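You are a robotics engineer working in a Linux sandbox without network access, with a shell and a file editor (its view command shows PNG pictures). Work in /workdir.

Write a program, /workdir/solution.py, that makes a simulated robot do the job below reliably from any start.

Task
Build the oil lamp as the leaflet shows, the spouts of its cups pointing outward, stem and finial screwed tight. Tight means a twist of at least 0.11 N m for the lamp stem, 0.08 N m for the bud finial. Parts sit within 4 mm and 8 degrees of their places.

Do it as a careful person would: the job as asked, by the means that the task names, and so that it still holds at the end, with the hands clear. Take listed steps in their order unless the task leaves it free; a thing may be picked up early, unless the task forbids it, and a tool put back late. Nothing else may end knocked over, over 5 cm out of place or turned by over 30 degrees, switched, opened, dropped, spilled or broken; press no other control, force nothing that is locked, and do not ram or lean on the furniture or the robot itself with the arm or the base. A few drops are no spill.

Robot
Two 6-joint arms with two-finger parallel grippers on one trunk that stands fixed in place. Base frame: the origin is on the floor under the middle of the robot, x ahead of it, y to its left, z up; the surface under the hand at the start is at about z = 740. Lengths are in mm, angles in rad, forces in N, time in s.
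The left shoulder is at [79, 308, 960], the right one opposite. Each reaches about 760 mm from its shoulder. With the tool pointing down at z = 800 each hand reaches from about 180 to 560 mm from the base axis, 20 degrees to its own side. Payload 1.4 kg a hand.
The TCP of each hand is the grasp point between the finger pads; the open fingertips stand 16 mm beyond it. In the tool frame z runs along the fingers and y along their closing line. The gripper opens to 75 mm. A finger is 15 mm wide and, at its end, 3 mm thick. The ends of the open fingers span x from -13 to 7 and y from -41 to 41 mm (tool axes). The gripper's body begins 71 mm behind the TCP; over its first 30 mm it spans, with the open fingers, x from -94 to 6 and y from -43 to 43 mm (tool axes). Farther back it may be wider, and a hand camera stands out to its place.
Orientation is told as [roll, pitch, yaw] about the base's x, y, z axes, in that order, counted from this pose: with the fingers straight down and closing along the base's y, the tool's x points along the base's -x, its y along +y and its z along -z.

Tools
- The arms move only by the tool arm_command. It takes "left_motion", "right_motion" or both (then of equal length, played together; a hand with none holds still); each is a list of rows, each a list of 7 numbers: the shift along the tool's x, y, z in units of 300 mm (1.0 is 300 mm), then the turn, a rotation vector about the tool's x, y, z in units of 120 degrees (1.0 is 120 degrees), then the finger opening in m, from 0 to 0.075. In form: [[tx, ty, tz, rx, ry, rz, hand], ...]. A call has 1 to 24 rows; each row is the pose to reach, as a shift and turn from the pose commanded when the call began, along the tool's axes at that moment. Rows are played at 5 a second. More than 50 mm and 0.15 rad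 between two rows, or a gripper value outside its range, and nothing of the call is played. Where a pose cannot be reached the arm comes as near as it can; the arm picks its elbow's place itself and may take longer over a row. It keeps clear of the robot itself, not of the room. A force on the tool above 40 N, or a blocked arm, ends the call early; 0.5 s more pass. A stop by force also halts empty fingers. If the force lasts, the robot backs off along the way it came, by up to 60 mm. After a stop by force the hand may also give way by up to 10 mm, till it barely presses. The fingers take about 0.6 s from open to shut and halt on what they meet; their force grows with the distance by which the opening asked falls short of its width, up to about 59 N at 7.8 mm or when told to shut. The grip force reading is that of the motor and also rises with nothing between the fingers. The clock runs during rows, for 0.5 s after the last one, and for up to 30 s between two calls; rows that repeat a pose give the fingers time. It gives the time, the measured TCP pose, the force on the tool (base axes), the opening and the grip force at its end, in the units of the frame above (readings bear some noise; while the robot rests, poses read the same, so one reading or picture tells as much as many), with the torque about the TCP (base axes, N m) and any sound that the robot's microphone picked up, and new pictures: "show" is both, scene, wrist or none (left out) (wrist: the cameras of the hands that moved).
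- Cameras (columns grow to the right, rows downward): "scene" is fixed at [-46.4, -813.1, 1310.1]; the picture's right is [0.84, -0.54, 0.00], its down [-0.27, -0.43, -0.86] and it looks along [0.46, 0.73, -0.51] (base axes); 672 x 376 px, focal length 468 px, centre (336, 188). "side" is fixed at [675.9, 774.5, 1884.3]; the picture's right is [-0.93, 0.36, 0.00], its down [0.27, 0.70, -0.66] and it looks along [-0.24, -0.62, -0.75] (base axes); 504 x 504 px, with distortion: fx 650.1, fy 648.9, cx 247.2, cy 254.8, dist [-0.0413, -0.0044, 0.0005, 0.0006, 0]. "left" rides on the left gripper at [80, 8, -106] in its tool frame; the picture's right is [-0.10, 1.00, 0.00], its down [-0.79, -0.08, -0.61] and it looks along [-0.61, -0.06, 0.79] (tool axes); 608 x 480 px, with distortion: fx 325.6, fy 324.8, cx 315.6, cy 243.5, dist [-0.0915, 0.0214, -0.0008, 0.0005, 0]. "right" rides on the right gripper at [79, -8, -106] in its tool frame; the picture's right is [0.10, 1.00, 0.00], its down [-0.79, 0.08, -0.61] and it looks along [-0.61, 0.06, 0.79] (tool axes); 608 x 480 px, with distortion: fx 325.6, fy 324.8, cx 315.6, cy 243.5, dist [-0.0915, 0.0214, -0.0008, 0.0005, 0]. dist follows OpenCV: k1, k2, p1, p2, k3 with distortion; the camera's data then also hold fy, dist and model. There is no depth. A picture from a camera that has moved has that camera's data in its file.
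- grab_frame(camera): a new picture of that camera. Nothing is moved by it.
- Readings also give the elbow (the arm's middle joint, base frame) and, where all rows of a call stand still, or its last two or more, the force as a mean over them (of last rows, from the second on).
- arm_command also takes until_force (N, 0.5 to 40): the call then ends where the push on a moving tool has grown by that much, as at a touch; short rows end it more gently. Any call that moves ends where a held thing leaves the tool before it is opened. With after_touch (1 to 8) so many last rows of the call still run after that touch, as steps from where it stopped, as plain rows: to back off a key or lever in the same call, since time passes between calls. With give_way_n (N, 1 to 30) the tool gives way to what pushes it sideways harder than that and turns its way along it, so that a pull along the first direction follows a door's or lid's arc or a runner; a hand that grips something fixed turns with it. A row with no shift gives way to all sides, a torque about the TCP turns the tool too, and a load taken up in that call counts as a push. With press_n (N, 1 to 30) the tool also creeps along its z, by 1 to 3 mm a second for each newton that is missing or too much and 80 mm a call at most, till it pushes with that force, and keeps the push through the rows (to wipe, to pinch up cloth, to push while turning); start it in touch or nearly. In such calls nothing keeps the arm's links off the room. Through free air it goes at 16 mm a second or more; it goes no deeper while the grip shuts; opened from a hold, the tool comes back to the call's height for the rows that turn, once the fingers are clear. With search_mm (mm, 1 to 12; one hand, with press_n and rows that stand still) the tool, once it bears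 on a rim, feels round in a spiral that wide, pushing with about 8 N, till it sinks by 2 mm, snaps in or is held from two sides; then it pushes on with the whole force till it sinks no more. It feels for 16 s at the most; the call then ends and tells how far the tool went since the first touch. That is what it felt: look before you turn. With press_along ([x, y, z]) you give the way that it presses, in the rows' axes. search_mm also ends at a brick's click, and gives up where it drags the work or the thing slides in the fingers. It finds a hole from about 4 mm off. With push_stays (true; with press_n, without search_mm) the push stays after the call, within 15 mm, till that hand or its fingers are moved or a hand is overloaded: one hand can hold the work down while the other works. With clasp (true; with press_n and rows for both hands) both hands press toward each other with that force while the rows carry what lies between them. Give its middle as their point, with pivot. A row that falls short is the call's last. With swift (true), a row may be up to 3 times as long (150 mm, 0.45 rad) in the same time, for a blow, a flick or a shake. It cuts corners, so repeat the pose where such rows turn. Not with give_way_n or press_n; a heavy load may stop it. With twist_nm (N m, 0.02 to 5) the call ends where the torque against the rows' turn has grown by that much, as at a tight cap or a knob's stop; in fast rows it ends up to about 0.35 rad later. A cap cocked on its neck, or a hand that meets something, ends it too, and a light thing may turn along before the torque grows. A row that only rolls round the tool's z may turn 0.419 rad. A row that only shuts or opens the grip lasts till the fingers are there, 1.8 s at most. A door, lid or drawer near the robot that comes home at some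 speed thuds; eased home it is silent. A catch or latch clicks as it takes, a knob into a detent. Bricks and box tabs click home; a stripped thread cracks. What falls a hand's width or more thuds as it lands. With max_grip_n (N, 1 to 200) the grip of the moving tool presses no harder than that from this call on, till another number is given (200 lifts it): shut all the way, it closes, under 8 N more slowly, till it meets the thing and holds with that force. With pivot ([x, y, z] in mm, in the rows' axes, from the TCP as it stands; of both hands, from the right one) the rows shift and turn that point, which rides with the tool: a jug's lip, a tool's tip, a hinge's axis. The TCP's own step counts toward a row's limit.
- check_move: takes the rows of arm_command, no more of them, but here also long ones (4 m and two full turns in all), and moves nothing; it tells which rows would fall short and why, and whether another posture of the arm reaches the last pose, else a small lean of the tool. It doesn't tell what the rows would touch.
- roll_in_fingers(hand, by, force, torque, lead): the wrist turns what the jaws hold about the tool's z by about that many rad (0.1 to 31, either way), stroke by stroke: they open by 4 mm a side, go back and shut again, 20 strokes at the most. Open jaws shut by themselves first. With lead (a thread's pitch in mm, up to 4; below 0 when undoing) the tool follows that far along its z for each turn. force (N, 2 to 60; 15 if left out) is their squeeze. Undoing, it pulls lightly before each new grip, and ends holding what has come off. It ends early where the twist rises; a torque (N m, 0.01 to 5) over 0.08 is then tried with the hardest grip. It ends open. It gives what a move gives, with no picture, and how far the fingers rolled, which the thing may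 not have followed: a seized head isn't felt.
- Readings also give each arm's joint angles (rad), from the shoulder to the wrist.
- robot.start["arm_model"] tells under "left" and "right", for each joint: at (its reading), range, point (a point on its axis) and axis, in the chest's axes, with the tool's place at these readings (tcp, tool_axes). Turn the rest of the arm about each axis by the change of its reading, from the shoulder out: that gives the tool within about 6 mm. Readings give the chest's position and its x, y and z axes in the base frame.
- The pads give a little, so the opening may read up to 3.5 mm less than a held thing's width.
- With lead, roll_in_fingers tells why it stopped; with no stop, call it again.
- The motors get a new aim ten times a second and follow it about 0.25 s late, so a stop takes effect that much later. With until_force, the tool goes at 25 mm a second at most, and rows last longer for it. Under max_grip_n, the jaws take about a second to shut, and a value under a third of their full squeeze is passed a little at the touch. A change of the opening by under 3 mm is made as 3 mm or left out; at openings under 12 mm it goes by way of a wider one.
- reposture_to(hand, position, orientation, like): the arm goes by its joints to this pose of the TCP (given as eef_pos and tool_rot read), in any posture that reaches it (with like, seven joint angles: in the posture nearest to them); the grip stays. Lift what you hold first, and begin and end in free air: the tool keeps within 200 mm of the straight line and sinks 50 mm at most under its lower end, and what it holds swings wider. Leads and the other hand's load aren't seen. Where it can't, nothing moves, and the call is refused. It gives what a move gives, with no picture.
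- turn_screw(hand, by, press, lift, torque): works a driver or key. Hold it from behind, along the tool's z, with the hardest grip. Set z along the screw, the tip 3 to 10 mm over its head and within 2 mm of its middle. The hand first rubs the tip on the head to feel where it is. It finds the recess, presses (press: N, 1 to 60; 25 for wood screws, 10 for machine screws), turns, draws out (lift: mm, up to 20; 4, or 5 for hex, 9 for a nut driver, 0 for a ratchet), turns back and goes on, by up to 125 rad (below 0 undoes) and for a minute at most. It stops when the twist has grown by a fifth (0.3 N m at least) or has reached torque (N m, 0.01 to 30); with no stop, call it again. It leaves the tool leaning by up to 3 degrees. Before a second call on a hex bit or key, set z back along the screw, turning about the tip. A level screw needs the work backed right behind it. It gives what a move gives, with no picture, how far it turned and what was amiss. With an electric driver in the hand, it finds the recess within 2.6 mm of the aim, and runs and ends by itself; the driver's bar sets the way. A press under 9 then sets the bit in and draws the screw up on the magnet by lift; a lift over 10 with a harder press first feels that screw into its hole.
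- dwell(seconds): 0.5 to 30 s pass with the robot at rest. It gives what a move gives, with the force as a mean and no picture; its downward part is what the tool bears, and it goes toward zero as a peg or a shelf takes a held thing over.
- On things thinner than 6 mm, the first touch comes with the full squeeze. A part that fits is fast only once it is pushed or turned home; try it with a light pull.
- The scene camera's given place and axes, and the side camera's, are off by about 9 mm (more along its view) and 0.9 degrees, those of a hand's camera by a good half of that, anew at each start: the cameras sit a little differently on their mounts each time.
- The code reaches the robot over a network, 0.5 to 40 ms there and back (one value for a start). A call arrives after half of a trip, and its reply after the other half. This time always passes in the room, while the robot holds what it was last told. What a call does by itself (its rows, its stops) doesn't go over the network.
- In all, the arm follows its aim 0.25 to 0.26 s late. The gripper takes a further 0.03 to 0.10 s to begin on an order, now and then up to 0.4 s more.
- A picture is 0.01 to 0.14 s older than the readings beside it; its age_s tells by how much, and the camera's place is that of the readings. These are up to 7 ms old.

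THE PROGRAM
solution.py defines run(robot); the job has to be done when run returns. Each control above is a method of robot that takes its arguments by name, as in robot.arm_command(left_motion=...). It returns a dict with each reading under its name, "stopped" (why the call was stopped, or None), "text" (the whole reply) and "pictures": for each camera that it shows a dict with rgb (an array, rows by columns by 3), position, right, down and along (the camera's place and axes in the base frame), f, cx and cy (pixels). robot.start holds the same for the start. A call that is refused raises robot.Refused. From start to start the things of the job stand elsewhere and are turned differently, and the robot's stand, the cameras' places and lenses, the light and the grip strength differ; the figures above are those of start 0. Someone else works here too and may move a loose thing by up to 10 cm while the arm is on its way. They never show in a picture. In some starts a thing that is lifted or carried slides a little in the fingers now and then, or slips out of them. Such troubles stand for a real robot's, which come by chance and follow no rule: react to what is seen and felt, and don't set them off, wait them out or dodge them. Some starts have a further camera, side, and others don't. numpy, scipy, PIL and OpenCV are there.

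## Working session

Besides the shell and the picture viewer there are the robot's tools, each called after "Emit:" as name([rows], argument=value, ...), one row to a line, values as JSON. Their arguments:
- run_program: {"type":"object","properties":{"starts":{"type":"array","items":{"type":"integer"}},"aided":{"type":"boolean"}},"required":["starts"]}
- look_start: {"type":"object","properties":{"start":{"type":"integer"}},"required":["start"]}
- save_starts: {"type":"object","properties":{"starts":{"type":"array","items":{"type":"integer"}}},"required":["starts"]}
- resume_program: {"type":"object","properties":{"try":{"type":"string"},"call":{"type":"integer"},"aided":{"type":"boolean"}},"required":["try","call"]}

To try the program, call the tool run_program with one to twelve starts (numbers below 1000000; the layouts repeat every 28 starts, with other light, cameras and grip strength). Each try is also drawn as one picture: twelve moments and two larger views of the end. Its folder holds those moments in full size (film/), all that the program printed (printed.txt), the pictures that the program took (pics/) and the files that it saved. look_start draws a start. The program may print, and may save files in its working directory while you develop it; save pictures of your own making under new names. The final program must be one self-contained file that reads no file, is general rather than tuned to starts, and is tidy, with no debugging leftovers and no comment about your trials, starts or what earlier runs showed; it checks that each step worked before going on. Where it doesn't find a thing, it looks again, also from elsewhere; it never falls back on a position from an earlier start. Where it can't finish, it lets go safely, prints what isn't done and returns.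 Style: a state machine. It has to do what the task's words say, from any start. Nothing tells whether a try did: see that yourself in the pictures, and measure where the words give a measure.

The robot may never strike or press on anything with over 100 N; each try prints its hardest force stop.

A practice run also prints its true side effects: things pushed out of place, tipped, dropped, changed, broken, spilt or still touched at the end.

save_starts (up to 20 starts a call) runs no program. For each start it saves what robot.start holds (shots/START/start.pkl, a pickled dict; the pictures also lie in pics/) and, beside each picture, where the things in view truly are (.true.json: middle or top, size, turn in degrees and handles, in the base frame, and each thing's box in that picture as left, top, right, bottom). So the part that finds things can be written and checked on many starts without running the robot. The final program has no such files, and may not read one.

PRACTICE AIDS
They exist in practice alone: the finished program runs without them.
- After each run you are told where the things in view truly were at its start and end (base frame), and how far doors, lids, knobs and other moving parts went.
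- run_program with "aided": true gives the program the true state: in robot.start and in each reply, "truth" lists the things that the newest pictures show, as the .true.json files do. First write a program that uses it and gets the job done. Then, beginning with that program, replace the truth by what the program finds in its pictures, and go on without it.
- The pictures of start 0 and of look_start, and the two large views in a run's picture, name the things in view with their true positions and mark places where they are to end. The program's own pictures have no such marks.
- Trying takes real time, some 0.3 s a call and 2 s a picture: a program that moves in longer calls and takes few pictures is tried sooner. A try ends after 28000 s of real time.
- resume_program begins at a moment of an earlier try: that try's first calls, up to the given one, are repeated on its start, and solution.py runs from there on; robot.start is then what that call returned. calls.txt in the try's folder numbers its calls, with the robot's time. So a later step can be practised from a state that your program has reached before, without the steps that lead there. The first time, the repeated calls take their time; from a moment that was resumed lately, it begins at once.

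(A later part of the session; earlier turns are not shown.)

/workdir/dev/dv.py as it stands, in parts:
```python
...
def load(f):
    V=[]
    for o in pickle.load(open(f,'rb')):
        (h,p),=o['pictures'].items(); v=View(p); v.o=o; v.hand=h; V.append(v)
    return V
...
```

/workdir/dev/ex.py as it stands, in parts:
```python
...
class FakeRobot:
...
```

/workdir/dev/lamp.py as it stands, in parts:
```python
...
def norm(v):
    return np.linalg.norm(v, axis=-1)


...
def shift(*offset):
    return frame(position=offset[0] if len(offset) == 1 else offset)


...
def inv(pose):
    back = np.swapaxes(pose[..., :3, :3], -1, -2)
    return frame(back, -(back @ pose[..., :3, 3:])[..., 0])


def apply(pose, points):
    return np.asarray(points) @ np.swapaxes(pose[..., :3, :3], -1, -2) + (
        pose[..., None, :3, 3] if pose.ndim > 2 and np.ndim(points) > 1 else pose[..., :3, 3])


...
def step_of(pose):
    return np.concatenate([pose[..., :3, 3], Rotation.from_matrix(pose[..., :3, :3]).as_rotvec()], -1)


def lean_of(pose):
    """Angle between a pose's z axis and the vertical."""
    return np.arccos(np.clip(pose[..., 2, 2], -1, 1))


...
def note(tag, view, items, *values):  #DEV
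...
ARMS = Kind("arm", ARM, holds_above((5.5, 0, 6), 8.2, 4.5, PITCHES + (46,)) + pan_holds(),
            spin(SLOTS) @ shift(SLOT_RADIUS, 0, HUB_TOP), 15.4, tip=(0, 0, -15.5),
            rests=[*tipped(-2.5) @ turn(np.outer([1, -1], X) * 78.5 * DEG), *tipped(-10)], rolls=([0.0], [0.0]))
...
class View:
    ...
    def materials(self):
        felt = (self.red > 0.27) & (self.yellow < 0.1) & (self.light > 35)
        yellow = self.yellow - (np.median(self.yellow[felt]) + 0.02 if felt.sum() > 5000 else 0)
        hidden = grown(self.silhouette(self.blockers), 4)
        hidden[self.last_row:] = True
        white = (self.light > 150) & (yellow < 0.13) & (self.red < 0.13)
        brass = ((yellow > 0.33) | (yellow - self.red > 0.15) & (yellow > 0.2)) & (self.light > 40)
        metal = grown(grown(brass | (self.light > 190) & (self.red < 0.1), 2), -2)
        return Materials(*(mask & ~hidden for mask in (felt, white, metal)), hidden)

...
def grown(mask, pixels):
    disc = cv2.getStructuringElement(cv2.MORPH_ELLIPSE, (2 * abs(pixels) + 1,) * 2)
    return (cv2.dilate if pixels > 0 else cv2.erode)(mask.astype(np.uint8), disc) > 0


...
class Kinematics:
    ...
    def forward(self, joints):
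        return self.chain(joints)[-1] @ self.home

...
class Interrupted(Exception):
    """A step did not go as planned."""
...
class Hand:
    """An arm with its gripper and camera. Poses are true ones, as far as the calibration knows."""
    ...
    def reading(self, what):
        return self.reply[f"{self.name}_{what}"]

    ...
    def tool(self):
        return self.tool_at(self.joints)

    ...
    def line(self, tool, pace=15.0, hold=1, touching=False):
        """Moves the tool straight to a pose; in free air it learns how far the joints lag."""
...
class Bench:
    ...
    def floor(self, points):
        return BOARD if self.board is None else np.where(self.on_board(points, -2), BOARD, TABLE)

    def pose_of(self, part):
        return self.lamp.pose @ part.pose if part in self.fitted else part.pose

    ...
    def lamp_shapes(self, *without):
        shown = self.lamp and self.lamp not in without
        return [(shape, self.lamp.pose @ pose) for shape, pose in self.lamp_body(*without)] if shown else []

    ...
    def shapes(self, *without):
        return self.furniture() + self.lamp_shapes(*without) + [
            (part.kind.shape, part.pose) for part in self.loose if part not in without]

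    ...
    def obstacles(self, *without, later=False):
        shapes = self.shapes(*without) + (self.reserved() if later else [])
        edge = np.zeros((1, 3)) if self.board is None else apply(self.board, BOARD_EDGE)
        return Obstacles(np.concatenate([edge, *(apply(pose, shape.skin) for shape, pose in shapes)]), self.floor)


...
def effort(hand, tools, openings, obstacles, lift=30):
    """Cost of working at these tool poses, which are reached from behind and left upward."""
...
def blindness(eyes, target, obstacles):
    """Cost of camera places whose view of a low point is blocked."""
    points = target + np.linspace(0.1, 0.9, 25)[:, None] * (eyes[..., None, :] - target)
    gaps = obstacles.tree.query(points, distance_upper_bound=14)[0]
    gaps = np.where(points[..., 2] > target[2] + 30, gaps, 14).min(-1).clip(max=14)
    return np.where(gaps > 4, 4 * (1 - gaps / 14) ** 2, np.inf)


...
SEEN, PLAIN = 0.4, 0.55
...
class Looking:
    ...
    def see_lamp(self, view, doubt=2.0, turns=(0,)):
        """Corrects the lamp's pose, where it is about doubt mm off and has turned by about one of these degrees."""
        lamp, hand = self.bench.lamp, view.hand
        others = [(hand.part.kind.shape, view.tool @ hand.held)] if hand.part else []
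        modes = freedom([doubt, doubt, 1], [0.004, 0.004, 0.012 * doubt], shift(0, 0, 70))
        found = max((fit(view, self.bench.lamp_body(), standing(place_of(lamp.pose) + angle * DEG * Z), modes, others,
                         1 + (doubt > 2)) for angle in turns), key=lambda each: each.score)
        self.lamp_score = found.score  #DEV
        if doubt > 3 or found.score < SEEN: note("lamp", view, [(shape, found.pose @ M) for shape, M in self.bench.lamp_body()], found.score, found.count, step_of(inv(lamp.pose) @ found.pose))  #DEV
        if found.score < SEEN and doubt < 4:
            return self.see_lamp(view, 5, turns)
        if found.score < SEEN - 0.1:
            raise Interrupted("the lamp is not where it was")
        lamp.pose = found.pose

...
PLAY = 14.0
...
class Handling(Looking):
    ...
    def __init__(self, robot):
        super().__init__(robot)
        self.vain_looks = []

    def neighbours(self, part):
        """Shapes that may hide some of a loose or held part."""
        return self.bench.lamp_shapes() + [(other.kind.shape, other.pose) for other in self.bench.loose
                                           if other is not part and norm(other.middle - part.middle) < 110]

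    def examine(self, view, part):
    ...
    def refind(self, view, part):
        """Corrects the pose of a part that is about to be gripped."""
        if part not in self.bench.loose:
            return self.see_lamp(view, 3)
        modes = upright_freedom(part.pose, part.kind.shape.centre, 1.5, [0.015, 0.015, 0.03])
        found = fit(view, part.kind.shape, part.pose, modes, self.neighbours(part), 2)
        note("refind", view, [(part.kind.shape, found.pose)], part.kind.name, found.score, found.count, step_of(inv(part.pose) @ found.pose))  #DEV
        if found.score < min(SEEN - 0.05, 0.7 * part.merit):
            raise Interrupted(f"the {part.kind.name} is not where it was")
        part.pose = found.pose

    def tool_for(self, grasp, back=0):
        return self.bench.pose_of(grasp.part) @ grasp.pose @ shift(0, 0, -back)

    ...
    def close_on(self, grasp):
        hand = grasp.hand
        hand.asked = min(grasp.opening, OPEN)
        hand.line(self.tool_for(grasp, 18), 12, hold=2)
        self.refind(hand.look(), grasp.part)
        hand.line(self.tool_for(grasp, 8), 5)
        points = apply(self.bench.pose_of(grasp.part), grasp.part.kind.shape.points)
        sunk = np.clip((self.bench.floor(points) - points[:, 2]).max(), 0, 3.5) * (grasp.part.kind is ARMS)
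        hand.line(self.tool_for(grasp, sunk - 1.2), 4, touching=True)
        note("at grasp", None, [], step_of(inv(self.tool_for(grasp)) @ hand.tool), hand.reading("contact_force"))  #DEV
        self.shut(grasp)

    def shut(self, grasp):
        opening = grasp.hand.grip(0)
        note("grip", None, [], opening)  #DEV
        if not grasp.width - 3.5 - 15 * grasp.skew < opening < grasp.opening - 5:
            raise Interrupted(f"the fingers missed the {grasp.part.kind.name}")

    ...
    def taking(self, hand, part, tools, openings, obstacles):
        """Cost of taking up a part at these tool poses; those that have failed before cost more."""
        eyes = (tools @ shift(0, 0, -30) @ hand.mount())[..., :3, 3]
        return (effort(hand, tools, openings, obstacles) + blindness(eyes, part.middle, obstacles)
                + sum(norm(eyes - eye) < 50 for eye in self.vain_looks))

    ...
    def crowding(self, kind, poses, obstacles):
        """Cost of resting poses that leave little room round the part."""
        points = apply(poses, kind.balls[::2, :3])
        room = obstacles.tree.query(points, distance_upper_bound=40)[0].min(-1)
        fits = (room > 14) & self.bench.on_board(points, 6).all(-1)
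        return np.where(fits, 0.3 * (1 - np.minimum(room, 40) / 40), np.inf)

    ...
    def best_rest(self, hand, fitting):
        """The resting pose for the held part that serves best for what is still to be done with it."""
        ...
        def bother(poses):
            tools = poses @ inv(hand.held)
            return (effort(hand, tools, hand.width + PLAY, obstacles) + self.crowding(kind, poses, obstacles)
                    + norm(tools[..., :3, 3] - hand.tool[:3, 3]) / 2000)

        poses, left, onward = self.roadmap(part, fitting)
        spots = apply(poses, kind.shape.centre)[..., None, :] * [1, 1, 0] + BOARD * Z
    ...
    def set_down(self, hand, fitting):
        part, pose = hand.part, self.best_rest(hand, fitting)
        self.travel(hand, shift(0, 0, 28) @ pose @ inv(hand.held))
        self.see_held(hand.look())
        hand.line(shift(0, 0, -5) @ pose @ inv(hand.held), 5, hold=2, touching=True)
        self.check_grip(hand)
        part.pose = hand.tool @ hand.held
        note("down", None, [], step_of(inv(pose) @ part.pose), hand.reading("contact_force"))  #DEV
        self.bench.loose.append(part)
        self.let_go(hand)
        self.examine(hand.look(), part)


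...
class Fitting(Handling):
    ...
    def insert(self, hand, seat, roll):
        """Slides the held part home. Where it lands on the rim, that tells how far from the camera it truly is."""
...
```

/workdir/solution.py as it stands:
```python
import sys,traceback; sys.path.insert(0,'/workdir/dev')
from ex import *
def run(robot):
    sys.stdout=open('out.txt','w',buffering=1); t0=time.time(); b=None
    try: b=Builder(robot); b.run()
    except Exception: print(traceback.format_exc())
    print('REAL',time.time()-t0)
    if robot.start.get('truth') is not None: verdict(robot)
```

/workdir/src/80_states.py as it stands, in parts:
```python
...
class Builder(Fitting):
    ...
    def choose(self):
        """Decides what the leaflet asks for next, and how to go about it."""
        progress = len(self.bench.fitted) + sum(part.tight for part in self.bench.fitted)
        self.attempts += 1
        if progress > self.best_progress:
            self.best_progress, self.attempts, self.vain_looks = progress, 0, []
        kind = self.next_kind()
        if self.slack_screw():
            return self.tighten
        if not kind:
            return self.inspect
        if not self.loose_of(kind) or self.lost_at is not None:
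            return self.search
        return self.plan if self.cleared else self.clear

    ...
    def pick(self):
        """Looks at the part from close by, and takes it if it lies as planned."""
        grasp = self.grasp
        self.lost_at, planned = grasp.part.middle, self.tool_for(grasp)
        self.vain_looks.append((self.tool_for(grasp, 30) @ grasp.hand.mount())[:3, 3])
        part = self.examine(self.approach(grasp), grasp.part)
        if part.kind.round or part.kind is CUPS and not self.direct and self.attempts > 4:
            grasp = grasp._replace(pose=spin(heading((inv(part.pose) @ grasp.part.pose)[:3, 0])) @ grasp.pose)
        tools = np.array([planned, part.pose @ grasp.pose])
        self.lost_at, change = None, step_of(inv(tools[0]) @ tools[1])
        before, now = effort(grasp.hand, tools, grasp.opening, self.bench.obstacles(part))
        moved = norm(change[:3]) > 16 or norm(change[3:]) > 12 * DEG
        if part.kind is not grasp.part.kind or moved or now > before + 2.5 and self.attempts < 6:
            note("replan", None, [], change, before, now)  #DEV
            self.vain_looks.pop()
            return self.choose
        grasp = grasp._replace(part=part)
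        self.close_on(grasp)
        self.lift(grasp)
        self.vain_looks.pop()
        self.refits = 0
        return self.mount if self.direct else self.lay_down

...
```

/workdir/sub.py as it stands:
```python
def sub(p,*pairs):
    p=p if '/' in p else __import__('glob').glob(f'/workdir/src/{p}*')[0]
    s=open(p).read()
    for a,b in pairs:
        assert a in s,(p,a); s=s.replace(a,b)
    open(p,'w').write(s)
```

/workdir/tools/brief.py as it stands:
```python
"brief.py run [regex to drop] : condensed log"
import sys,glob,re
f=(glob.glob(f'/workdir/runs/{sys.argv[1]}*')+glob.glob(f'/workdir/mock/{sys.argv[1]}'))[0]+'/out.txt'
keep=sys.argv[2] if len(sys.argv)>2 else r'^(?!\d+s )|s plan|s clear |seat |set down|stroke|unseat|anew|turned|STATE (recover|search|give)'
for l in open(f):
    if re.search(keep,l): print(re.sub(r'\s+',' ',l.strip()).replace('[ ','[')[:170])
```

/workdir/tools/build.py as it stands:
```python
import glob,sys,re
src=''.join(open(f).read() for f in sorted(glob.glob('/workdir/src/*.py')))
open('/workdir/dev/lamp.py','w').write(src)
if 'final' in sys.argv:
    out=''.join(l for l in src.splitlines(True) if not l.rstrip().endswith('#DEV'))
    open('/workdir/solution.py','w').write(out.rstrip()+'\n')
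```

View /workdir/tmp/a.png

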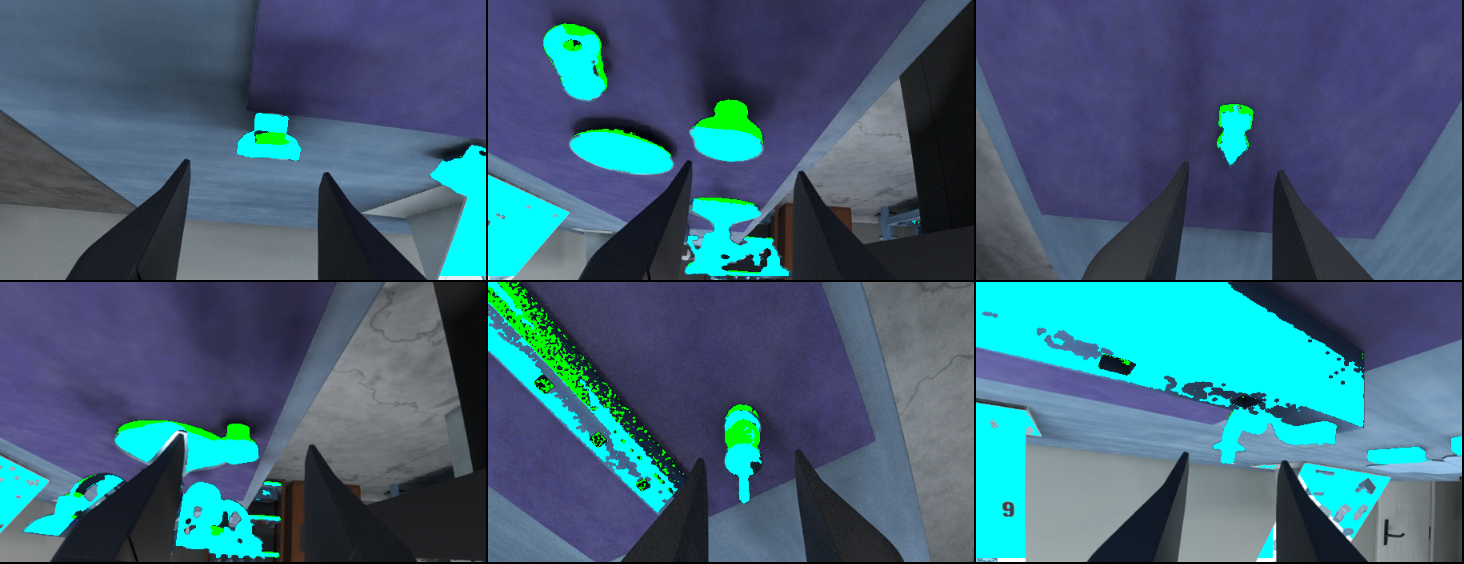

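```bash
cd /workdir && grep -B8 -A22 "^194s at grasp" runs/042_start82/out.txt | grep -v -E "STATE|moving|tap" | sed 's/  */ /g' | cut -c1-135; python - <<'E'
import sys; sys.path.insert(0,'/workdir/dev')
from ex import *
f=open('runs/042_start82/moves.pkl','rb'); R=[]
while True:
    try: R.append(pickle.load(f))
    except EOFError: break
st=pickle.load(open('/workdir/shots/26/start.pkl','rb')); H={n:Hand(FakeRobot(st),n) for n in('left','right')}
np.set_printoptions(precision=0,suppress=True,linewidth=200)
for i,m in enumerate(R):
    T=H[m[0]].kinematics.forward(m[3]); lag=(m[2][-1]-m[3])*1000
    if T[0,3]>640 and T[1,3]<-100 and T[1,3]>-260: print(i,m[0],m[5],T[:3,3],'lean',round(lean_of(T@DOWN)/DEG),'q',m[3]/DEG,'lag',lag,'goal-q',(m[1][-1]-m[3])*1000)
E
grep "board" runs/042_start82/out.txt | tail -1
```

```text
193s fitted#353 cup 4 0.59 120 [-0.07 0.27 0.25][-0.24 0.56 -0.45]
194s spout [ 0. -8.43 -6.74 -15.12]
194s plan cup [ 684.72 -200.63 747.15] right False 0.00 4.25 inf 0.00 0.00
194s examine#354 cup 0.61 [-1.51 -0.28 0.9 ][ 0.04 -0.65 0.87]
194s refind#355 cup 0.56 126 [-1.01 1.58 1.64][-0.03 0.09 -0.01]
194s at grasp [-26.48 1.76 -12.09][-0.6 -4.38 0.67] [-30.2, -5.2, 7.1]
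194s grip 55.50
pick: the fingers missed the cup
196s lamp#356 0.51 1425 [ 0.47 1.64 -2.56][ 0.28 -0.06 0.11]
197s lamp#357 0.50 1377 [-0.04 -2.08 2.51][-0.32 -0.06 0.03]
198s fitted#358 cup 3 0.76 94 [ 0.68 -0.03 -0.33][-0.22 1.83 0. ]
198s spout [ 0. -20.01 -31.67 -2.21]
198s fitted#359 cup 2 0.70 114 [ 1.24 -0.54 -0.73][0.28 2.13 0.03]
198s spout [ 0. -23.17 -31.16 -33.63]
198s fitted#360 cup 4 0.57 126 [0.06 0.08 0.34][-0.32 0.59 -0.47]
198s spout [ 0. -7.13 -5.07 -14.45]
198s plan cup [ 687.63 -197.96 747.06] right False 0.00 5.57 inf 0.00 0.22
199s examine#361 cup 0.58 [ 9.98 -1.32 -2.99][ 2.77 7.07 26.65]
199s refind#362 cup 0.58 128 [ 3.85 -0.87 0.15][ 0.56 -0.02 -0.79]
199s at grasp [-0.46 2. 0.22][-0.08 -0.13 0.15] [-8.7, -1.4, 2.2]
199s grip 41.40
199s held#363 0.58 0.59 135 [-2.92 0.41 4.47][-4.75 2.35 -6.02]
223 right None [ 671. -186.  824.] lean 50 q [12. 55. 72.  4. 98.  8.] lag [  4.  15.  14. -12.  17.  22.] goal-q [-3. -8. 12. -8.  9.  8.]
234 right None [ 675. -185.  809.] lean 42 q [12. 63. 55. 21. 97. 10.] lag [  4.  14. -25.  -9.   6.   9.] goal-q [  6.  -6. -12.  -5.   3.   1.]
235 right None [ 693. -180.  795.] lean 42 q [12. 70. 44. 24. 97.  9.] lag [  8.  15. -14.  11.   7.  -4.] goal-q [ 1. -5. -1. -5. -1. -4.]
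236 right None [ 702. -178.  789.] lean 43 q [12. 74. 37. 26. 97.  9.] lag [  7.  26. -38.  25.   4.  -2.] goal-q [  0.   8. -25.  11.   0.  -3.]
237 right None [ 722. -175.  812.] lean 47 q [12. 76. 32. 25. 97.  9.] lag [  3.  88. -83.  94.   1.  -2.] goal-q [  1.  67. -66.  77.   0.  -3.]
238 right None [ 691. -185.  831.] lean 46 q [12. 62. 53. 19. 98.  9.] lag [ 10. -26.  10.  -8.  14.  14.] goal-q [ 3.  1.  7. -3.  6. -0.]
241 right None [ 674. -190.  818.] lean 49 q [10. 56. 71.  4. 87. -4.] lag [ -1.  30. -18. -28. -15.   7.] goal-q [  1.   9.  -2. -22.  -5.  -7.]
242 right None [ 686. -193.  799.] lean 51 q [ 9. 60. 70. -0. 88.  3.] lag [ -5.  26. -18. -20.  15.  10.] goal-q [ -3.   5.  -1. -14.   7.  -4.]
243 right None [ 693. -196.  792.] lean 52 q [ 9. 62. 67. -1. 89.  3.] lag [ -7.  29. -24. -17.   9.  -4.] goal-q [-4.  6. -7. -8. -2. -5.]
244 right None [ 702. -195.  787.] lean 52 q [ 9. 64. 64. -1. 89.  3.] lag [ -6.  31. -28.  22.   2.  -4.] goal-q [-3.  6. -8.  5. -1. -5.]
245 right cup [ 704. -195.  819.] lean 53 q [ 9. 61. 63.  3. 89.  3.] lag [ -3. -41. -29.  22.   0.   0.] goal-q [ 0. -5. -3. 19. -2. -0.]
37s board [503.35 -2.49 749. ][ 0.  0.  -0.89] [755.17 61.26 740. ][ 1.65 23.96 -7.78]
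```

```bash
cd /workdir && python - <<'E'
from sub import sub
sub('30',("""        metal = grown(grown(brass | (self.light > 190) & (self.red < 0.1), 2), -2)
""","""        mirrored = (yellow > 0.17) & (self.red > 0.42) | (self.light > 190) & (self.red < 0.1)
        metal = grown(grown(brass | mirrored, 2), -2)
"""))
sub('50',("""    def pose_of(self, part):""","""    def grounding(self, part):
        \"\"\"The shift that lays a loose part on its floor: by this much the arm's calibration errs at that place.\"\"\"
        points = apply(part.pose, part.kind.shape.points)
        sunk = (self.floor(points) - points[:, 2]).max()
        return shift(0, 0, sunk if -4 < sunk < 10 else 0)

    def pose_of(self, part):"""))
sub('55',("""        if found.score < SEEN - 0.1:
            raise Interrupted("the lamp is not where it was")""","""        unmoved = norm(apply(found.pose, 70 * Z) - apply(lamp.pose, 70 * Z)) < 2.5
        if found.score < SEEN - 0.1 - 0.07 * unmoved:
            raise Interrupted("the lamp is not where it was")"""))
sub('60',("""        return self.bench.lamp_shapes() + [(other.kind.shape, other.pose) for other in self.bench.loose
                                           if other is not part and norm(other.middle - part.middle) < 110]
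""","""        return self.bench.shapes(part, *(other for other in self.bench.loose if norm(other.middle - part.middle) > 110))
"""),
("        self.vain_looks = []\n","        self.vain_looks, self.rest_spots = [], []\n"),
("        if found.score < min(SEEN - 0.05, 0.7 * part.merit):","        if found.score < min(SEEN - 0.05, 0.7 * part.merit) - 0.03 * min(len(self.vain_looks) - 1, 4):"),
("""        points = apply(self.bench.pose_of(grasp.part), grasp.part.kind.shape.points)
        sunk = np.clip((self.bench.floor(points) - points[:, 2]).max(), 0, 3.5) * (grasp.part.kind is ARMS)
        hand.line(self.tool_for(grasp, sunk - 1.2), 4, touching=True)
        note("at grasp", None, [], step_of(inv(self.tool_for(grasp)) @ hand.tool), hand.reading("contact_force"))  #DEV
""","""        loose_arm = grasp.part.kind is ARMS and grasp.part in self.bench.loose
        sunk = np.clip(self.bench.grounding(grasp.part)[2, 3], 0, 3.5) if loose_arm else 0
        hand.line(self.tool_for(grasp, sunk - 1.2), 4, touching=True)
        note("at grasp", None, [], step_of(inv(self.tool_for(grasp)) @ hand.tool), hand.reading("contact_force"))  #DEV
        if norm((hand.tool - self.tool_for(grasp))[:3, 3]) > 14:
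            raise Interrupted(f"something keeps the fingers from the {grasp.part.kind.name}")
"""),
("grasp.width - 3.5 - 15 * grasp.skew","grasp.width - 5 - 15 * grasp.skew"),
("""        return (effort(hand, tools, openings, obstacles) + blindness(eyes, part.middle, obstacles)
                + sum(""","""        return (effort(hand, self.bench.grounding(part) @ tools, openings, obstacles) + blindness(eyes, part.middle, obstacles)
                + sum("""),
("""            return (effort(hand, tools, hand.width + PLAY, obstacles) + self.crowding(kind, poses, obstacles)
                    + norm(tools[..., :3, 3] - hand.tool[:3, 3]) / 2000)
""","""            return (effort(hand, tools, hand.width + PLAY, obstacles) + self.crowding(kind, poses, obstacles)
                    + norm(tools[..., :3, 3] - hand.tool[:3, 3]) / 2000
                    + sum(0.7 * (norm(poses[..., :3, 3] - spot) < 70) for spot in self.rest_spots))
"""),
("""        part, pose = hand.part, self.best_rest(hand, fitting)
""","""        part, pose = hand.part, self.best_rest(hand, fitting)
        self.rest_spots.append(pose[:3, 3])
"""))
sub('80',("""            self.best_progress, self.attempts, self.vain_looks = progress, 0, []
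""","""            self.best_progress, self.attempts, self.vain_looks, self.rest_spots = progress, 0, [], []
"""),
("""        before, now = effort(grasp.hand, tools, grasp.opening, self.bench.obstacles(part))
""","""        grounded = np.array([self.bench.grounding(grasp.part), self.bench.grounding(part)]) @ tools
        before, now = effort(grasp.hand, grounded, grasp.opening, self.bench.obstacles(part))
"""),
("""        self.lost_at, planned = grasp.part.middle, self.tool_for(grasp)
""","""        self.lost_at, planned = grasp.part.middle, self.tool_for(grasp)
"""))
E
grep -n "grasp.part" src/80_states.py; python tools/build.py
```

```text
147:        self.grasp, self.direct, self.angle = self.best_grasp(parts, picks + fitting), True, 0
158:            detour = self.best_grasp(parts, picks + onward[..., None])
162:            for skew in (self.skew_grasp(part, hand) for hand in self.hands):
165:        note("plan", None, [], kind.name, self.grasp.part.middle, self.grasp.hand.name, self.direct, self.angle / DEG, cost, picks.min(), fitting.min(), self.grasp.skew)  #DEV
179:        self.lost_at, planned = grasp.part.middle, self.tool_for(grasp)
181:        part = self.examine(self.approach(grasp), grasp.part)
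183:            grasp = grasp._replace(pose=spin(heading((inv(part.pose) @ grasp.part.pose)[:3, 0])) @ grasp.pose)
186:        grounded = np.array([self.bench.grounding(grasp.part), self.bench.grounding(part)]) @ tools
189:        if part.kind is not grasp.part.kind or moved or now > before + 2.5 and self.attempts < 6:
```

Emit:
run_program(starts=[131,110,94,100,109,93,104,106])

```text
start 131: the program ran to its end; ended at 1376 s after 896 calls; force stops 0; side effects: none; picture: runs/043_start131/film.png
truly, at the start (base frame, mm): lamp arm middle [699.0, -156.0, 780.0], turned -45.0 degrees; oil cup middle [171.0, -662.0, 754.0], turned -59.0 degrees; lamp arm middle [669.0, -185.0, 780.0], turned -45.0 degrees; oil cup middle [487.0, -475.0, 762.0], turned -136.0 degrees; lamp arm middle [639.0, -215.0, 780.0], turned -45.0 degrees; oil cup middle [94.0, -529.0, 762.0], turned -154.0 degrees; lamp arm middle [610.0, -245.0, 780.0], turned -45.0 degrees; oil cup middle [223.0, -408.0, 762.0], turned -139.0 degrees; lamp arm middle [580.0, -275.0, 780.0], turned -45.0 degrees; oil cup middle [277.0, -309.0, 762.0], turned -53.0 degrees; locking collar middle [571.0, -65.0, 757.0], turned 12.0 degrees; top dish middle [287.0, -618.0, 761.0], turned -145.0 degrees; lamp stem middle [555.0, -499.0, 754.0], turned -15.0 degrees; bud finial middle [232.0, -692.0, 758.0], turned -121.0 degrees; oil lamp base middle [442.0, -371.0, 805.0], turned -135.0 degrees; red felt board middle [435.0, -364.0, 762.0], turned -135.0 degrees
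truly, at the end (base frame, mm): lamp arm middle [484.0, -331.0, 821.0], turned 44.0 degrees; oil cup middle [527.0, -417.0, 844.0], turned -28.0 degrees; lamp arm middle [493.0, -399.0, 821.0], turned -28.0 degrees; oil cup middle [511.0, -304.0, 844.0], turned 44.0 degrees; lamp arm middle [415.0, -318.0, 821.0], turned 116.0 degrees; oil cup middle [345.0, -385.0, 844.0], turned -173.0 degrees; lamp arm middle [383.0, -380.0, 821.0], turned -172.0 degrees; oil cup middle [424.0, -467.0, 844.0], turned -100.0 degrees; lamp arm middle [431.0, -430.0, 821.0], turned -100.0 degrees; oil cup middle [399.0, -285.0, 844.0], turned 116.0 degrees; locking collar middle [441.0, -371.0, 844.0], turned -92.0 degrees; top dish middle [441.0, -371.0, 920.0], turned -64.0 degrees; lamp stem middle [441.0, -372.0, 897.0], turned 131.0 degrees; bud finial middle [441.0, -372.0, 954.0], turned 97.0 degrees; oil lamp base middle [441.0, -372.0, 805.0], turned 98.0 degrees; red felt board middle [435.0, -364.0, 762.0], turned -135.0 degrees

start 110: the program ran to its end; ended at 1821 s after 1343 calls; force stops 0; side effects: none; picture: runs/043_start110/film.png
truly, at the start (base frame, mm): lamp arm middle [554.0, 334.0, 780.0], turned 0.0 degrees; oil cup middle [704.0, -191.0, 756.0], turned -89.0 degrees; lamp arm middle [554.0, 292.0, 780.0], turned 0.0 degrees; oil cup middle [374.0, 42.0, 762.0], turned 145.0 degrees; lamp arm middle [554.0, 250.0, 780.0], turned 0.0 degrees; oil cup middle [635.0, -97.0, 762.0], turned 17.0 degrees; lamp arm middle [554.0, 208.0, 780.0], turned 0.0 degrees; oil cup middle [416.0, -389.0, 753.0], turned 22.0 degrees; lamp arm middle [554.0, 166.0, 780.0], turned 0.0 degrees; oil cup middle [686.0, -355.0, 758.0], turned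 -149.0 degrees; locking collar middle [468.0, 181.0, 757.0], turned 87.0 degrees; top dish middle [509.0, -155.0, 761.0], turned 34.0 degrees; lamp stem middle [379.0, 172.0, 760.0], turned 54.0 degrees; bud finial middle [497.0, -253.0, 760.0], turned 168.0 degrees; red pill case middle [430.0, 625.0, 749.0], turned 90.0 degrees; brass paperweight middle [520.0, 625.0, 748.0], turned 100.0 degrees
truly, at the end (base frame, mm): lamp arm middle [377.0, 9.0, 821.0], turned -147.0 degrees; oil cup middle [460.0, 133.0, 844.0], turned 69.0 degrees; lamp arm middle [485.0, 39.0, 821.0], turned -3.0 degrees; oil cup middle [345.0, -11.0, 844.0], turned -147.0 degrees; lamp arm middle [442.0, -15.0, 821.0], turned -75.0 degrees; oil cup middle [523.0, 38.0, 844.0], turned -2.0 degrees; lamp arm middle [447.0, 97.0, 821.0], turned 69.0 degrees; oil cup middle [452.0, -51.0, 844.0], turned -75.0 degrees; lamp arm middle [380.0, 79.0, 821.0], turned 141.0 degrees; oil cup middle [350.0, 102.0, 844.0], turned 141.0 degrees; locking collar middle [426.0, 42.0, 844.0], turned 90.0 degrees; top dish middle [426.0, 42.0, 920.0], turned -32.0 degrees; lamp stem middle [426.0, 42.0, 897.0], turned 49.0 degrees; bud finial middle [426.0, 42.0, 954.0], turned 95.0 degrees; brass paperweight middle [520.0, 625.0, 748.0], turned 100.0 degrees; brown mailer right inner wall middle [480.0, 703.0, 741.0], turned to 0.0 degrees (shut 90.0, open 0.0)
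truly, parts that move: brown mailer right front ear turns from 90 (shut) to 0 (open) degrees: -0 at the start, -0 to -0 on the way, -0 at the end; brown mailer right inner wall turns from 90 (shut) to 0 (open) degrees: 0 at the start, 0 to 0 on the way, 0 at the end

start 94: the program ran to its end; ended at 1142 s after 818 calls; force stops 0; side effects: none; picture: runs/043_start94/film.png
truly, at the start (base frame, mm): lamp arm middle [504.0, 284.0, 780.0], turned 0.0 degrees; oil cup middle [313.0, -19.0, 762.0], turned -145.0 degrees; lamp arm middle [504.0, 242.0, 780.0], turned 0.0 degrees; oil cup middle [322.0, -148.0, 762.0], turned -23.0 degrees; lamp arm middle [504.0, 200.0, 780.0], turned 0.0 degrees; oil cup middle [432.0, -166.0, 762.0], turned -129.0 degrees; lamp arm middle [504.0, 158.0, 780.0], turned 0.0 degrees; oil cup middle [641.0, -137.0, 753.0], turned -152.0 degrees; lamp arm middle [504.0, 116.0, 780.0], turned 0.0 degrees; oil cup middle [359.0, -331.0, 762.0], turned 126.0 degrees; locking collar middle [329.0, 92.0, 757.0], turned -2.0 degrees; top dish middle [581.0, -300.0, 761.0], turned -97.0 degrees; lamp stem middle [424.0, 215.0, 761.0], turned 82.0 degrees; bud finial middle [623.0, -33.0, 760.0], turned 94.0 degrees; oil lamp base middle [475.0, -50.0, 805.0], turned -90.0 degrees; red pill case middle [380.0, 575.0, 749.0], turned 90.0 degrees
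truly, at the end (base frame, mm): lamp arm middle [326.0, 13.0, 821.0], turned 169.0 degrees; oil cup middle [373.0, 97.0, 844.0], turned 97.0 degrees; lamp arm middle [378.0, 60.0, 821.0], turned 97.0 degrees; oil cup middle [472.0, 42.0, 844.0], turned 24.0 degrees; lamp arm middle [438.0, 25.0, 821.0], turned 25.0 degrees; oil cup middle [336.0, -83.0, 844.0], turned -119.0 degrees; lamp arm middle [355.0, -50.0, 821.0], turned -119.0 degrees; oil cup middle [449.0, -70.0, 844.0], turned -47.0 degrees; lamp arm middle [424.0, -43.0, 821.0], turned -47.0 degrees; oil cup middle [289.0, 20.0, 844.0], turned 168.0 degrees; locking collar middle [384.0, 1.0, 844.0], turned -68.0 degrees; top dish middle [384.0, 2.0, 921.0], turned 20.0 degrees; lamp stem middle [384.0, 1.0, 897.0], turned -95.0 degrees; bud finial middle [684.0, -26.0, 751.0], turned -176.0 degrees; red pill case middle [380.0, 575.0, 749.0], turned 90.0 degrees; brown mailer right inner wall middle [430.0, 654.0, 741.0], turned to 0.0 degrees (shut 90.0, open 0.0)
truly, parts that move: brown mailer right front ear turns from 90 (shut) to 0 (open) degrees: -0 at the start, -0 to -0 on the way, -0 at the end; brown mailer right inner wall turns from 90 (shut) to 0 (open) degrees: 0 at the start, 0 to 0 on the way, 0 at the end

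start 100: the program ran to its end; ended at 1620 s after 1286 calls; force stops 0; side effects: none; picture: runs/043_start100/film.png
truly, at the start (base frame, mm): lamp arm middle [504.0, 234.0, 780.0], turned 0.0 degrees; oil cup middle [479.0, -237.0, 762.0], turned 78.0 degrees; lamp arm middle [504.0, 192.0, 780.0], turned 0.0 degrees; oil cup middle [549.0, -344.0, 762.0], turned -35.0 degrees; lamp arm middle [504.0, 150.0, 780.0], turned 0.0 degrees; oil cup middle [416.0, -221.0, 762.0], turned 83.0 degrees; lamp arm middle [504.0, 108.0, 780.0], turned 0.0 degrees; oil cup middle [650.0, -376.0, 753.0], turned 89.0 degrees; lamp arm middle [504.0, 66.0, 780.0], turned 0.0 degrees; oil cup middle [341.0, -340.0, 762.0], turned 71.0 degrees; locking collar middle [331.0, -60.0, 757.0], turned -123.0 degrees; top dish middle [630.0, -246.0, 760.0], turned -102.0 degrees; lamp stem middle [357.0, -158.0, 760.0], turned 12.0 degrees; bud finial middle [609.0, -452.0, 760.0], turned -66.0 degrees; red pill case middle [380.0, 525.0, 749.0], turned 90.0 degrees; oil lamp base middle [475.0, -100.0, 805.0], turned -90.0 degrees
truly, at the end (base frame, mm): lamp arm middle [390.0, -114.0, 821.0], turned -77.0 degrees; oil cup middle [304.0, 7.0, 844.0], turned 140.0 degrees; lamp arm middle [326.0, -87.0, 821.0], turned -149.0 degrees; oil cup middle [473.0, -65.0, 844.0], turned -5.0 degrees; lamp arm middle [436.0, -62.0, 821.0], turned -5.0 degrees; oil cup middle [415.0, 33.0, 844.0], turned 66.0 degrees; lamp arm middle [332.0, -18.0, 821.0], turned 139.0 degrees; oil cup middle [294.0, -106.0, 844.0], turned -149.0 degrees; lamp arm middle [400.0, -2.0, 821.0], turned 67.0 degrees; oil cup middle [399.0, -151.0, 844.0], turned -78.0 degrees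; locking collar middle [378.0, -57.0, 844.0], turned 93.0 degrees; top dish middle [377.0, -57.0, 920.0], turned -35.0 degrees; lamp stem middle [377.0, -56.0, 897.0], turned 5.0 degrees; bud finial middle [377.0, -56.0, 954.0], turned 77.0 degrees; red pill case middle [380.0, 525.0, 749.0], turned 90.0 degrees; brown mailer right front ear middle [346.0, 675.0, 741.0], turned to -0.0 degrees (shut 90.0, open 0.0)
truly, parts that move: brown mailer right front ear turns from 90 (shut) to 0 (open) degrees: -0 at the start, -0 to -0 on the way, -0 at the end

start 109: the program ran to its end; ended at 1289 s after 813 calls; force stops 0; side effects: none; picture: runs/043_start109/film.png
truly, at the start (base frame, mm): lamp arm middle [454.0, 234.0, 780.0], turned 0.0 degrees; oil cup middle [365.0, -376.0, 762.0], turned -49.0 degrees; lamp arm middle [454.0, 192.0, 780.0], turned 0.0 degrees; oil cup middle [469.0, -271.0, 762.0], turned -140.0 degrees; lamp arm middle [454.0, 150.0, 780.0], turned 0.0 degrees; oil cup middle [416.0, -461.0, 762.0], turned -1.0 degrees; lamp arm middle [454.0, 108.0, 780.0], turned 0.0 degrees; oil cup middle [267.0, -104.0, 762.0], turned -122.0 degrees; lamp arm middle [454.0, 66.0, 780.0], turned 0.0 degrees; oil cup middle [277.0, -486.0, 753.0], turned -91.0 degrees; locking collar middle [294.0, 92.0, 757.0], turned -147.0 degrees; top dish middle [519.0, -485.0, 757.0], turned 54.0 degrees; lamp stem middle [335.0, -255.0, 760.0], turned 126.0 degrees; bud finial middle [249.0, -197.0, 758.0], turned -173.0 degrees; red pill case middle [330.0, 525.0, 749.0], turned 90.0 degrees; oil lamp base middle [425.0, -100.0, 805.0], turned -90.0 degrees
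truly, at the end (base frame, mm): lamp arm middle [373.0, -69.0, 821.0], turned -21.0 degrees; oil cup middle [313.0, -144.0, 844.0], turned -94.0 degrees; lamp arm middle [356.0, -2.0, 821.0], turned 51.0 degrees; oil cup middle [225.0, -72.0, 844.0], turned -166.0 degrees; lamp arm middle [315.0, -106.0, 821.0], turned -93.0 degrees; oil cup middle [380.0, 28.0, 844.0], turned 50.0 degrees; lamp arm middle [286.0, 3.0, 821.0], turned 123.0 degrees; oil cup middle [409.0, -83.0, 844.0], turned -22.0 degrees; lamp arm middle [261.0, -62.0, 821.0], turned -165.0 degrees; oil cup middle [266.0, 35.0, 844.0], turned 122.0 degrees; locking collar middle [317.0, -47.0, 844.0], turned -151.0 degrees; top dish middle [318.0, -47.0, 920.0], turned -94.0 degrees; lamp stem middle [318.0, -47.0, 897.0], turned -132.0 degrees; bud finial middle [318.0, -47.0, 954.0], turned 12.0 degrees; red pill case middle [330.0, 525.0, 749.0], turned 90.0 degrees; brown mailer right inner wall middle [380.0, 603.0, 741.0], turned to 0.0 degrees (shut 90.0, open 0.0)
truly, parts that move: brown mailer right front ear turns from 90 (shut) to 0 (open) degrees: -0 at the start, -0 to -0 on the way, -0 at the end; brown mailer right inner wall turns from 90 (shut) to 0 (open) degrees: 0 at the start, 0 to 0 on the way, 0 at the end

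start 93: the program ran to its end; ended at 78 s after 67 calls; force stops 0; side effects: none; picture: runs/043_start93/film.png
truly, at the start (base frame, mm): lamp arm middle [404.0, 334.0, 780.0], turned 0.0 degrees; oil cup middle [566.0, -27.0, 753.0], turned -39.0 degrees; lamp arm middle [404.0, 292.0, 780.0], turned 0.0 degrees; oil cup middle [545.0, -204.0, 753.0], turned -99.0 degrees; lamp arm middle [404.0, 250.0, 780.0], turned 0.0 degrees; oil cup middle [230.0, -381.0, 753.0], turned 169.0 degrees; lamp arm middle [404.0, 208.0, 780.0], turned 0.0 degrees; oil cup middle [480.0, -120.0, 762.0], turned -122.0 degrees; lamp arm middle [404.0, 166.0, 780.0], turned 0.0 degrees; oil cup middle [349.0, -343.0, 762.0], turned 66.0 degrees; locking collar middle [502.0, 332.0, 757.0], turned -5.0 degrees; top dish middle [485.0, -300.0, 761.0], turned -94.0 degrees; lamp stem middle [477.0, -19.0, 761.0], turned 39.0 degrees; bud finial middle [262.0, -237.0, 760.0], turned -106.0 degrees; oil lamp base middle [375.0, 0.0, 805.0], turned -90.0 degrees; red felt board middle [365.0, 0.0, 762.0], turned -90.0 degrees
truly, at the end (base frame, mm): lamp arm middle [404.0, 334.0, 780.0], turned 0.0 degrees; oil cup middle [566.0, -27.0, 753.0], turned -39.0 degrees; lamp arm middle [404.0, 292.0, 780.0], turned 0.0 degrees; oil cup middle [545.0, -204.0, 753.0], turned -99.0 degrees; lamp arm middle [404.0, 250.0, 780.0], turned 0.0 degrees; oil cup middle [230.0, -381.0, 753.0], turned 169.0 degrees; lamp arm middle [404.0, 208.0, 780.0], turned 0.0 degrees; oil cup middle [480.0, -120.0, 762.0], turned -122.0 degrees; lamp arm middle [404.0, 166.0, 780.0], turned 0.0 degrees; oil cup middle [349.0, -343.0, 762.0], turned 66.0 degrees; locking collar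 middle [502.0, 332.0, 757.0], turned -5.0 degrees; top dish middle [485.0, -300.0, 761.0], turned -94.0 degrees; lamp stem middle [477.0, -19.0, 761.0], turned 39.0 degrees; bud finial middle [262.0, -237.0, 760.0], turned -106.0 degrees; oil lamp base middle [375.0, 0.0, 805.0], turned -90.0 degrees; red felt board middle [365.0, 0.0, 762.0], turned -90.0 degrees

start 104: the program ran to its end; ended at 1496 s after 1009 calls; force stops 0; side effects: none; picture: runs/043_start104/film.png
truly, at the start (base frame, mm): lamp arm middle [404.0, 284.0, 780.0], turned 0.0 degrees; oil cup middle [251.0, 59.0, 762.0], turned 18.0 degrees; lamp arm middle [404.0, 242.0, 780.0], turned 0.0 degrees; oil cup middle [266.0, -16.0, 762.0], turned 15.0 degrees; lamp arm middle [404.0, 200.0, 780.0], turned 0.0 degrees; oil cup middle [203.0, -449.0, 753.0], turned -161.0 degrees; lamp arm middle [404.0, 158.0, 780.0], turned 0.0 degrees; oil cup middle [214.0, -154.0, 762.0], turned 88.0 degrees; lamp arm middle [404.0, 116.0, 780.0], turned 0.0 degrees; oil cup middle [341.0, -392.0, 762.0], turned -105.0 degrees; locking collar middle [310.0, 273.0, 757.0], turned -126.0 degrees; top dish middle [497.0, -330.0, 761.0], turned -118.0 degrees; lamp stem middle [520.0, 195.0, 759.0], turned -71.0 degrees; bud finial middle [473.0, 57.0, 760.0], turned -71.0 degrees; oil lamp base middle [375.0, -50.0, 805.0], turned -90.0 degrees; red felt board middle [365.0, -50.0, 762.0], turned -90.0 degrees
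truly, at the end (base frame, mm): lamp arm middle [327.0, -85.0, 821.0], turned -144.0 degrees; oil cup middle [404.0, -143.0, 844.0], turned -72.0 degrees; lamp arm middle [393.0, -107.0, 821.0], turned -72.0 degrees; oil cup middle [405.0, 41.0, 844.0], turned 72.0 degrees; lamp arm middle [434.0, -51.0, 821.0], turned 0.0 degrees; oil cup middle [472.0, -51.0, 844.0], turned -1.0 degrees; lamp arm middle [327.0, -15.0, 821.0], turned 144.0 degrees; oil cup middle [296.0, -107.0, 844.0], turned -145.0 degrees; lamp arm middle [394.0, 6.0, 821.0], turned 72.0 degrees; oil cup middle [297.0, 7.0, 844.0], turned 143.0 degrees; locking collar middle [376.0, -50.0, 844.0], turned 175.0 degrees; top dish middle [374.0, -51.0, 920.0], turned -145.0 degrees; lamp stem middle [375.0, -50.0, 897.0], turned -111.0 degrees; bud finial middle [375.0, -50.0, 954.0], turned 145.0 degrees; red pill case middle [280.0, 575.0, 749.0], turned 90.0 degrees; brass paperweight middle [370.0, 575.0, 748.0], turned 100.0 degrees

start 106: the program ran to its end; ended at 1018 s after 667 calls; force stops 0; side effects: none; picture: runs/043_start106/film.png
truly, at the start (base frame, mm): lamp arm middle [504.0, 434.0, 780.0], turned 0.0 degrees; oil cup middle [469.0, -21.0, 762.0], turned 50.0 degrees; lamp arm middle [504.0, 392.0, 780.0], turned 0.0 degrees; oil cup middle [364.0, 140.0, 762.0], turned 160.0 degrees; lamp arm middle [504.0, 350.0, 780.0], turned 0.0 degrees; oil cup middle [613.0, -79.0, 762.0], turned 51.0 degrees; lamp arm middle [504.0, 308.0, 780.0], turned 0.0 degrees; oil cup middle [594.0, 120.0, 762.0], turned -171.0 degrees; lamp arm middle [504.0, 266.0, 780.0], turned 0.0 degrees; oil cup middle [359.0, 11.0, 762.0], turned 36.0 degrees; locking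 collar middle [407.0, 277.0, 757.0], turned -41.0 degrees; top dish middle [423.0, -296.0, 754.0], turned -74.0 degrees; lamp stem middle [629.0, 278.0, 756.0], turned 71.0 degrees; bud finial middle [564.0, 196.0, 760.0], turned -49.0 degrees; oil lamp base middle [475.0, 100.0, 805.0], turned -90.0 degrees; red felt board middle [465.0, 100.0, 762.0], turned -90.0 degrees
truly, at the end (base frame, mm): lamp arm middle [442.0, 64.0, 821.0], turned -5.0 degrees; oil cup middle [480.0, 61.0, 844.0], turned -4.0 degrees; lamp arm middle [340.0, 110.0, 821.0], turned 138.0 degrees; oil cup middle [300.0, 21.0, 844.0], turned -150.0 degrees; lamp arm middle [407.0, 124.0, 821.0], turned 66.0 degrees; oil cup middle [405.0, -25.0, 844.0], turned -78.0 degrees; lamp arm middle [333.0, 40.0, 821.0], turned -150.0 degrees; oil cup middle [423.0, 159.0, 844.0], turned 67.0 degrees; lamp arm middle [396.0, 13.0, 821.0], turned -78.0 degrees; oil cup middle [312.0, 135.0, 844.0], turned 138.0 degrees; locking collar middle [384.0, 69.0, 844.0], turned 172.0 degrees; top dish middle [423.0, -296.0, 754.0], turned -74.0 degrees; lamp stem middle [384.0, 70.0, 897.0], turned 79.0 degrees; bud finial middle [418.0, 408.0, 760.0], turned -2.0 degrees; red pill case middle [380.0, 725.0, 749.0], turned 90.0 degrees; brass paperweight middle [470.0, 725.0, 748.0], turned 100.0 degrees
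```

```bash
cd /workdir; for d in runs/043_*; do echo == $d; python tools/brief.py ${d#runs/} '^(?!\d+s )' | uniq -c; done
```

```text
== runs/043_start100
      1 lay_down: stopped in row 5 (left hand): the held thing left the tool; the commanded pose is now the measured one
      1 the stem has fallen
      1 pick: stopped in row 6 (right hand): the held thing left the tool; the commanded pose is now the measured one
      1 the collar has fallen
      2 plan: no hand can take the dish as it lies
      1 pick: out of reach
      1 The lamp is built.
      1 REAL 1161.8046431541443
== runs/043_start104
      1 mount: stopped in row 4 (left hand): the held thing left the tool; the commanded pose is now the measured one
      1 the arm has fallen
      1 pick: stopped in row 7 (left hand): the held thing left the tool; the commanded pose is now the measured one
      1 the collar has fallen
      1 pick: stopped in row 5 (right hand): the held thing left the tool; the commanded pose is now the measured one
      1 the cup has fallen
      1 pick: right hand out of reach, approached as far as the arm can
      1 The lamp is built.
      1 REAL 1045.5368587970734
== runs/043_start106
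      6 plan: no hand can take the dish as it lies
      1 Not done: 1 x dish not fitted; 1 x finial not fitted
      1 REAL 722.3255558013916
== runs/043_start109
      1 The lamp is built.
      1 REAL 875.332516670227
== runs/043_start110
      1 pick: the collar is not where it was
      1 pick: the cup is not where it was
      1 The lamp is built.
      1 REAL 1307.2597677707672
== runs/043_start131
      1 pick: the finial is not where it was
      1 pick: the cup is not where it was
      1 The lamp is built.
      1 REAL 1019.3863527774811
== runs/043_start93
     13 survey: it found no way there; nothing moved
      1 Not done: 5 x arm not fitted; 1 x collar not fitted; 1 x stem not fitted; 5 x cup not fitted; 1 x dish not fitted; 1 x finial not fitted
      1 REAL 71.41607022285461
== runs/043_start94
      1 pick: stopped in row 7 (right hand): the arm was blocked; the commanded pose is now the measured one
      1 pick: the finial is not where it was
      6 plan: no hand can take the finial as it lies
      1 Not done: 1 x finial not fitted
      1 REAL 786.3491606712341
```

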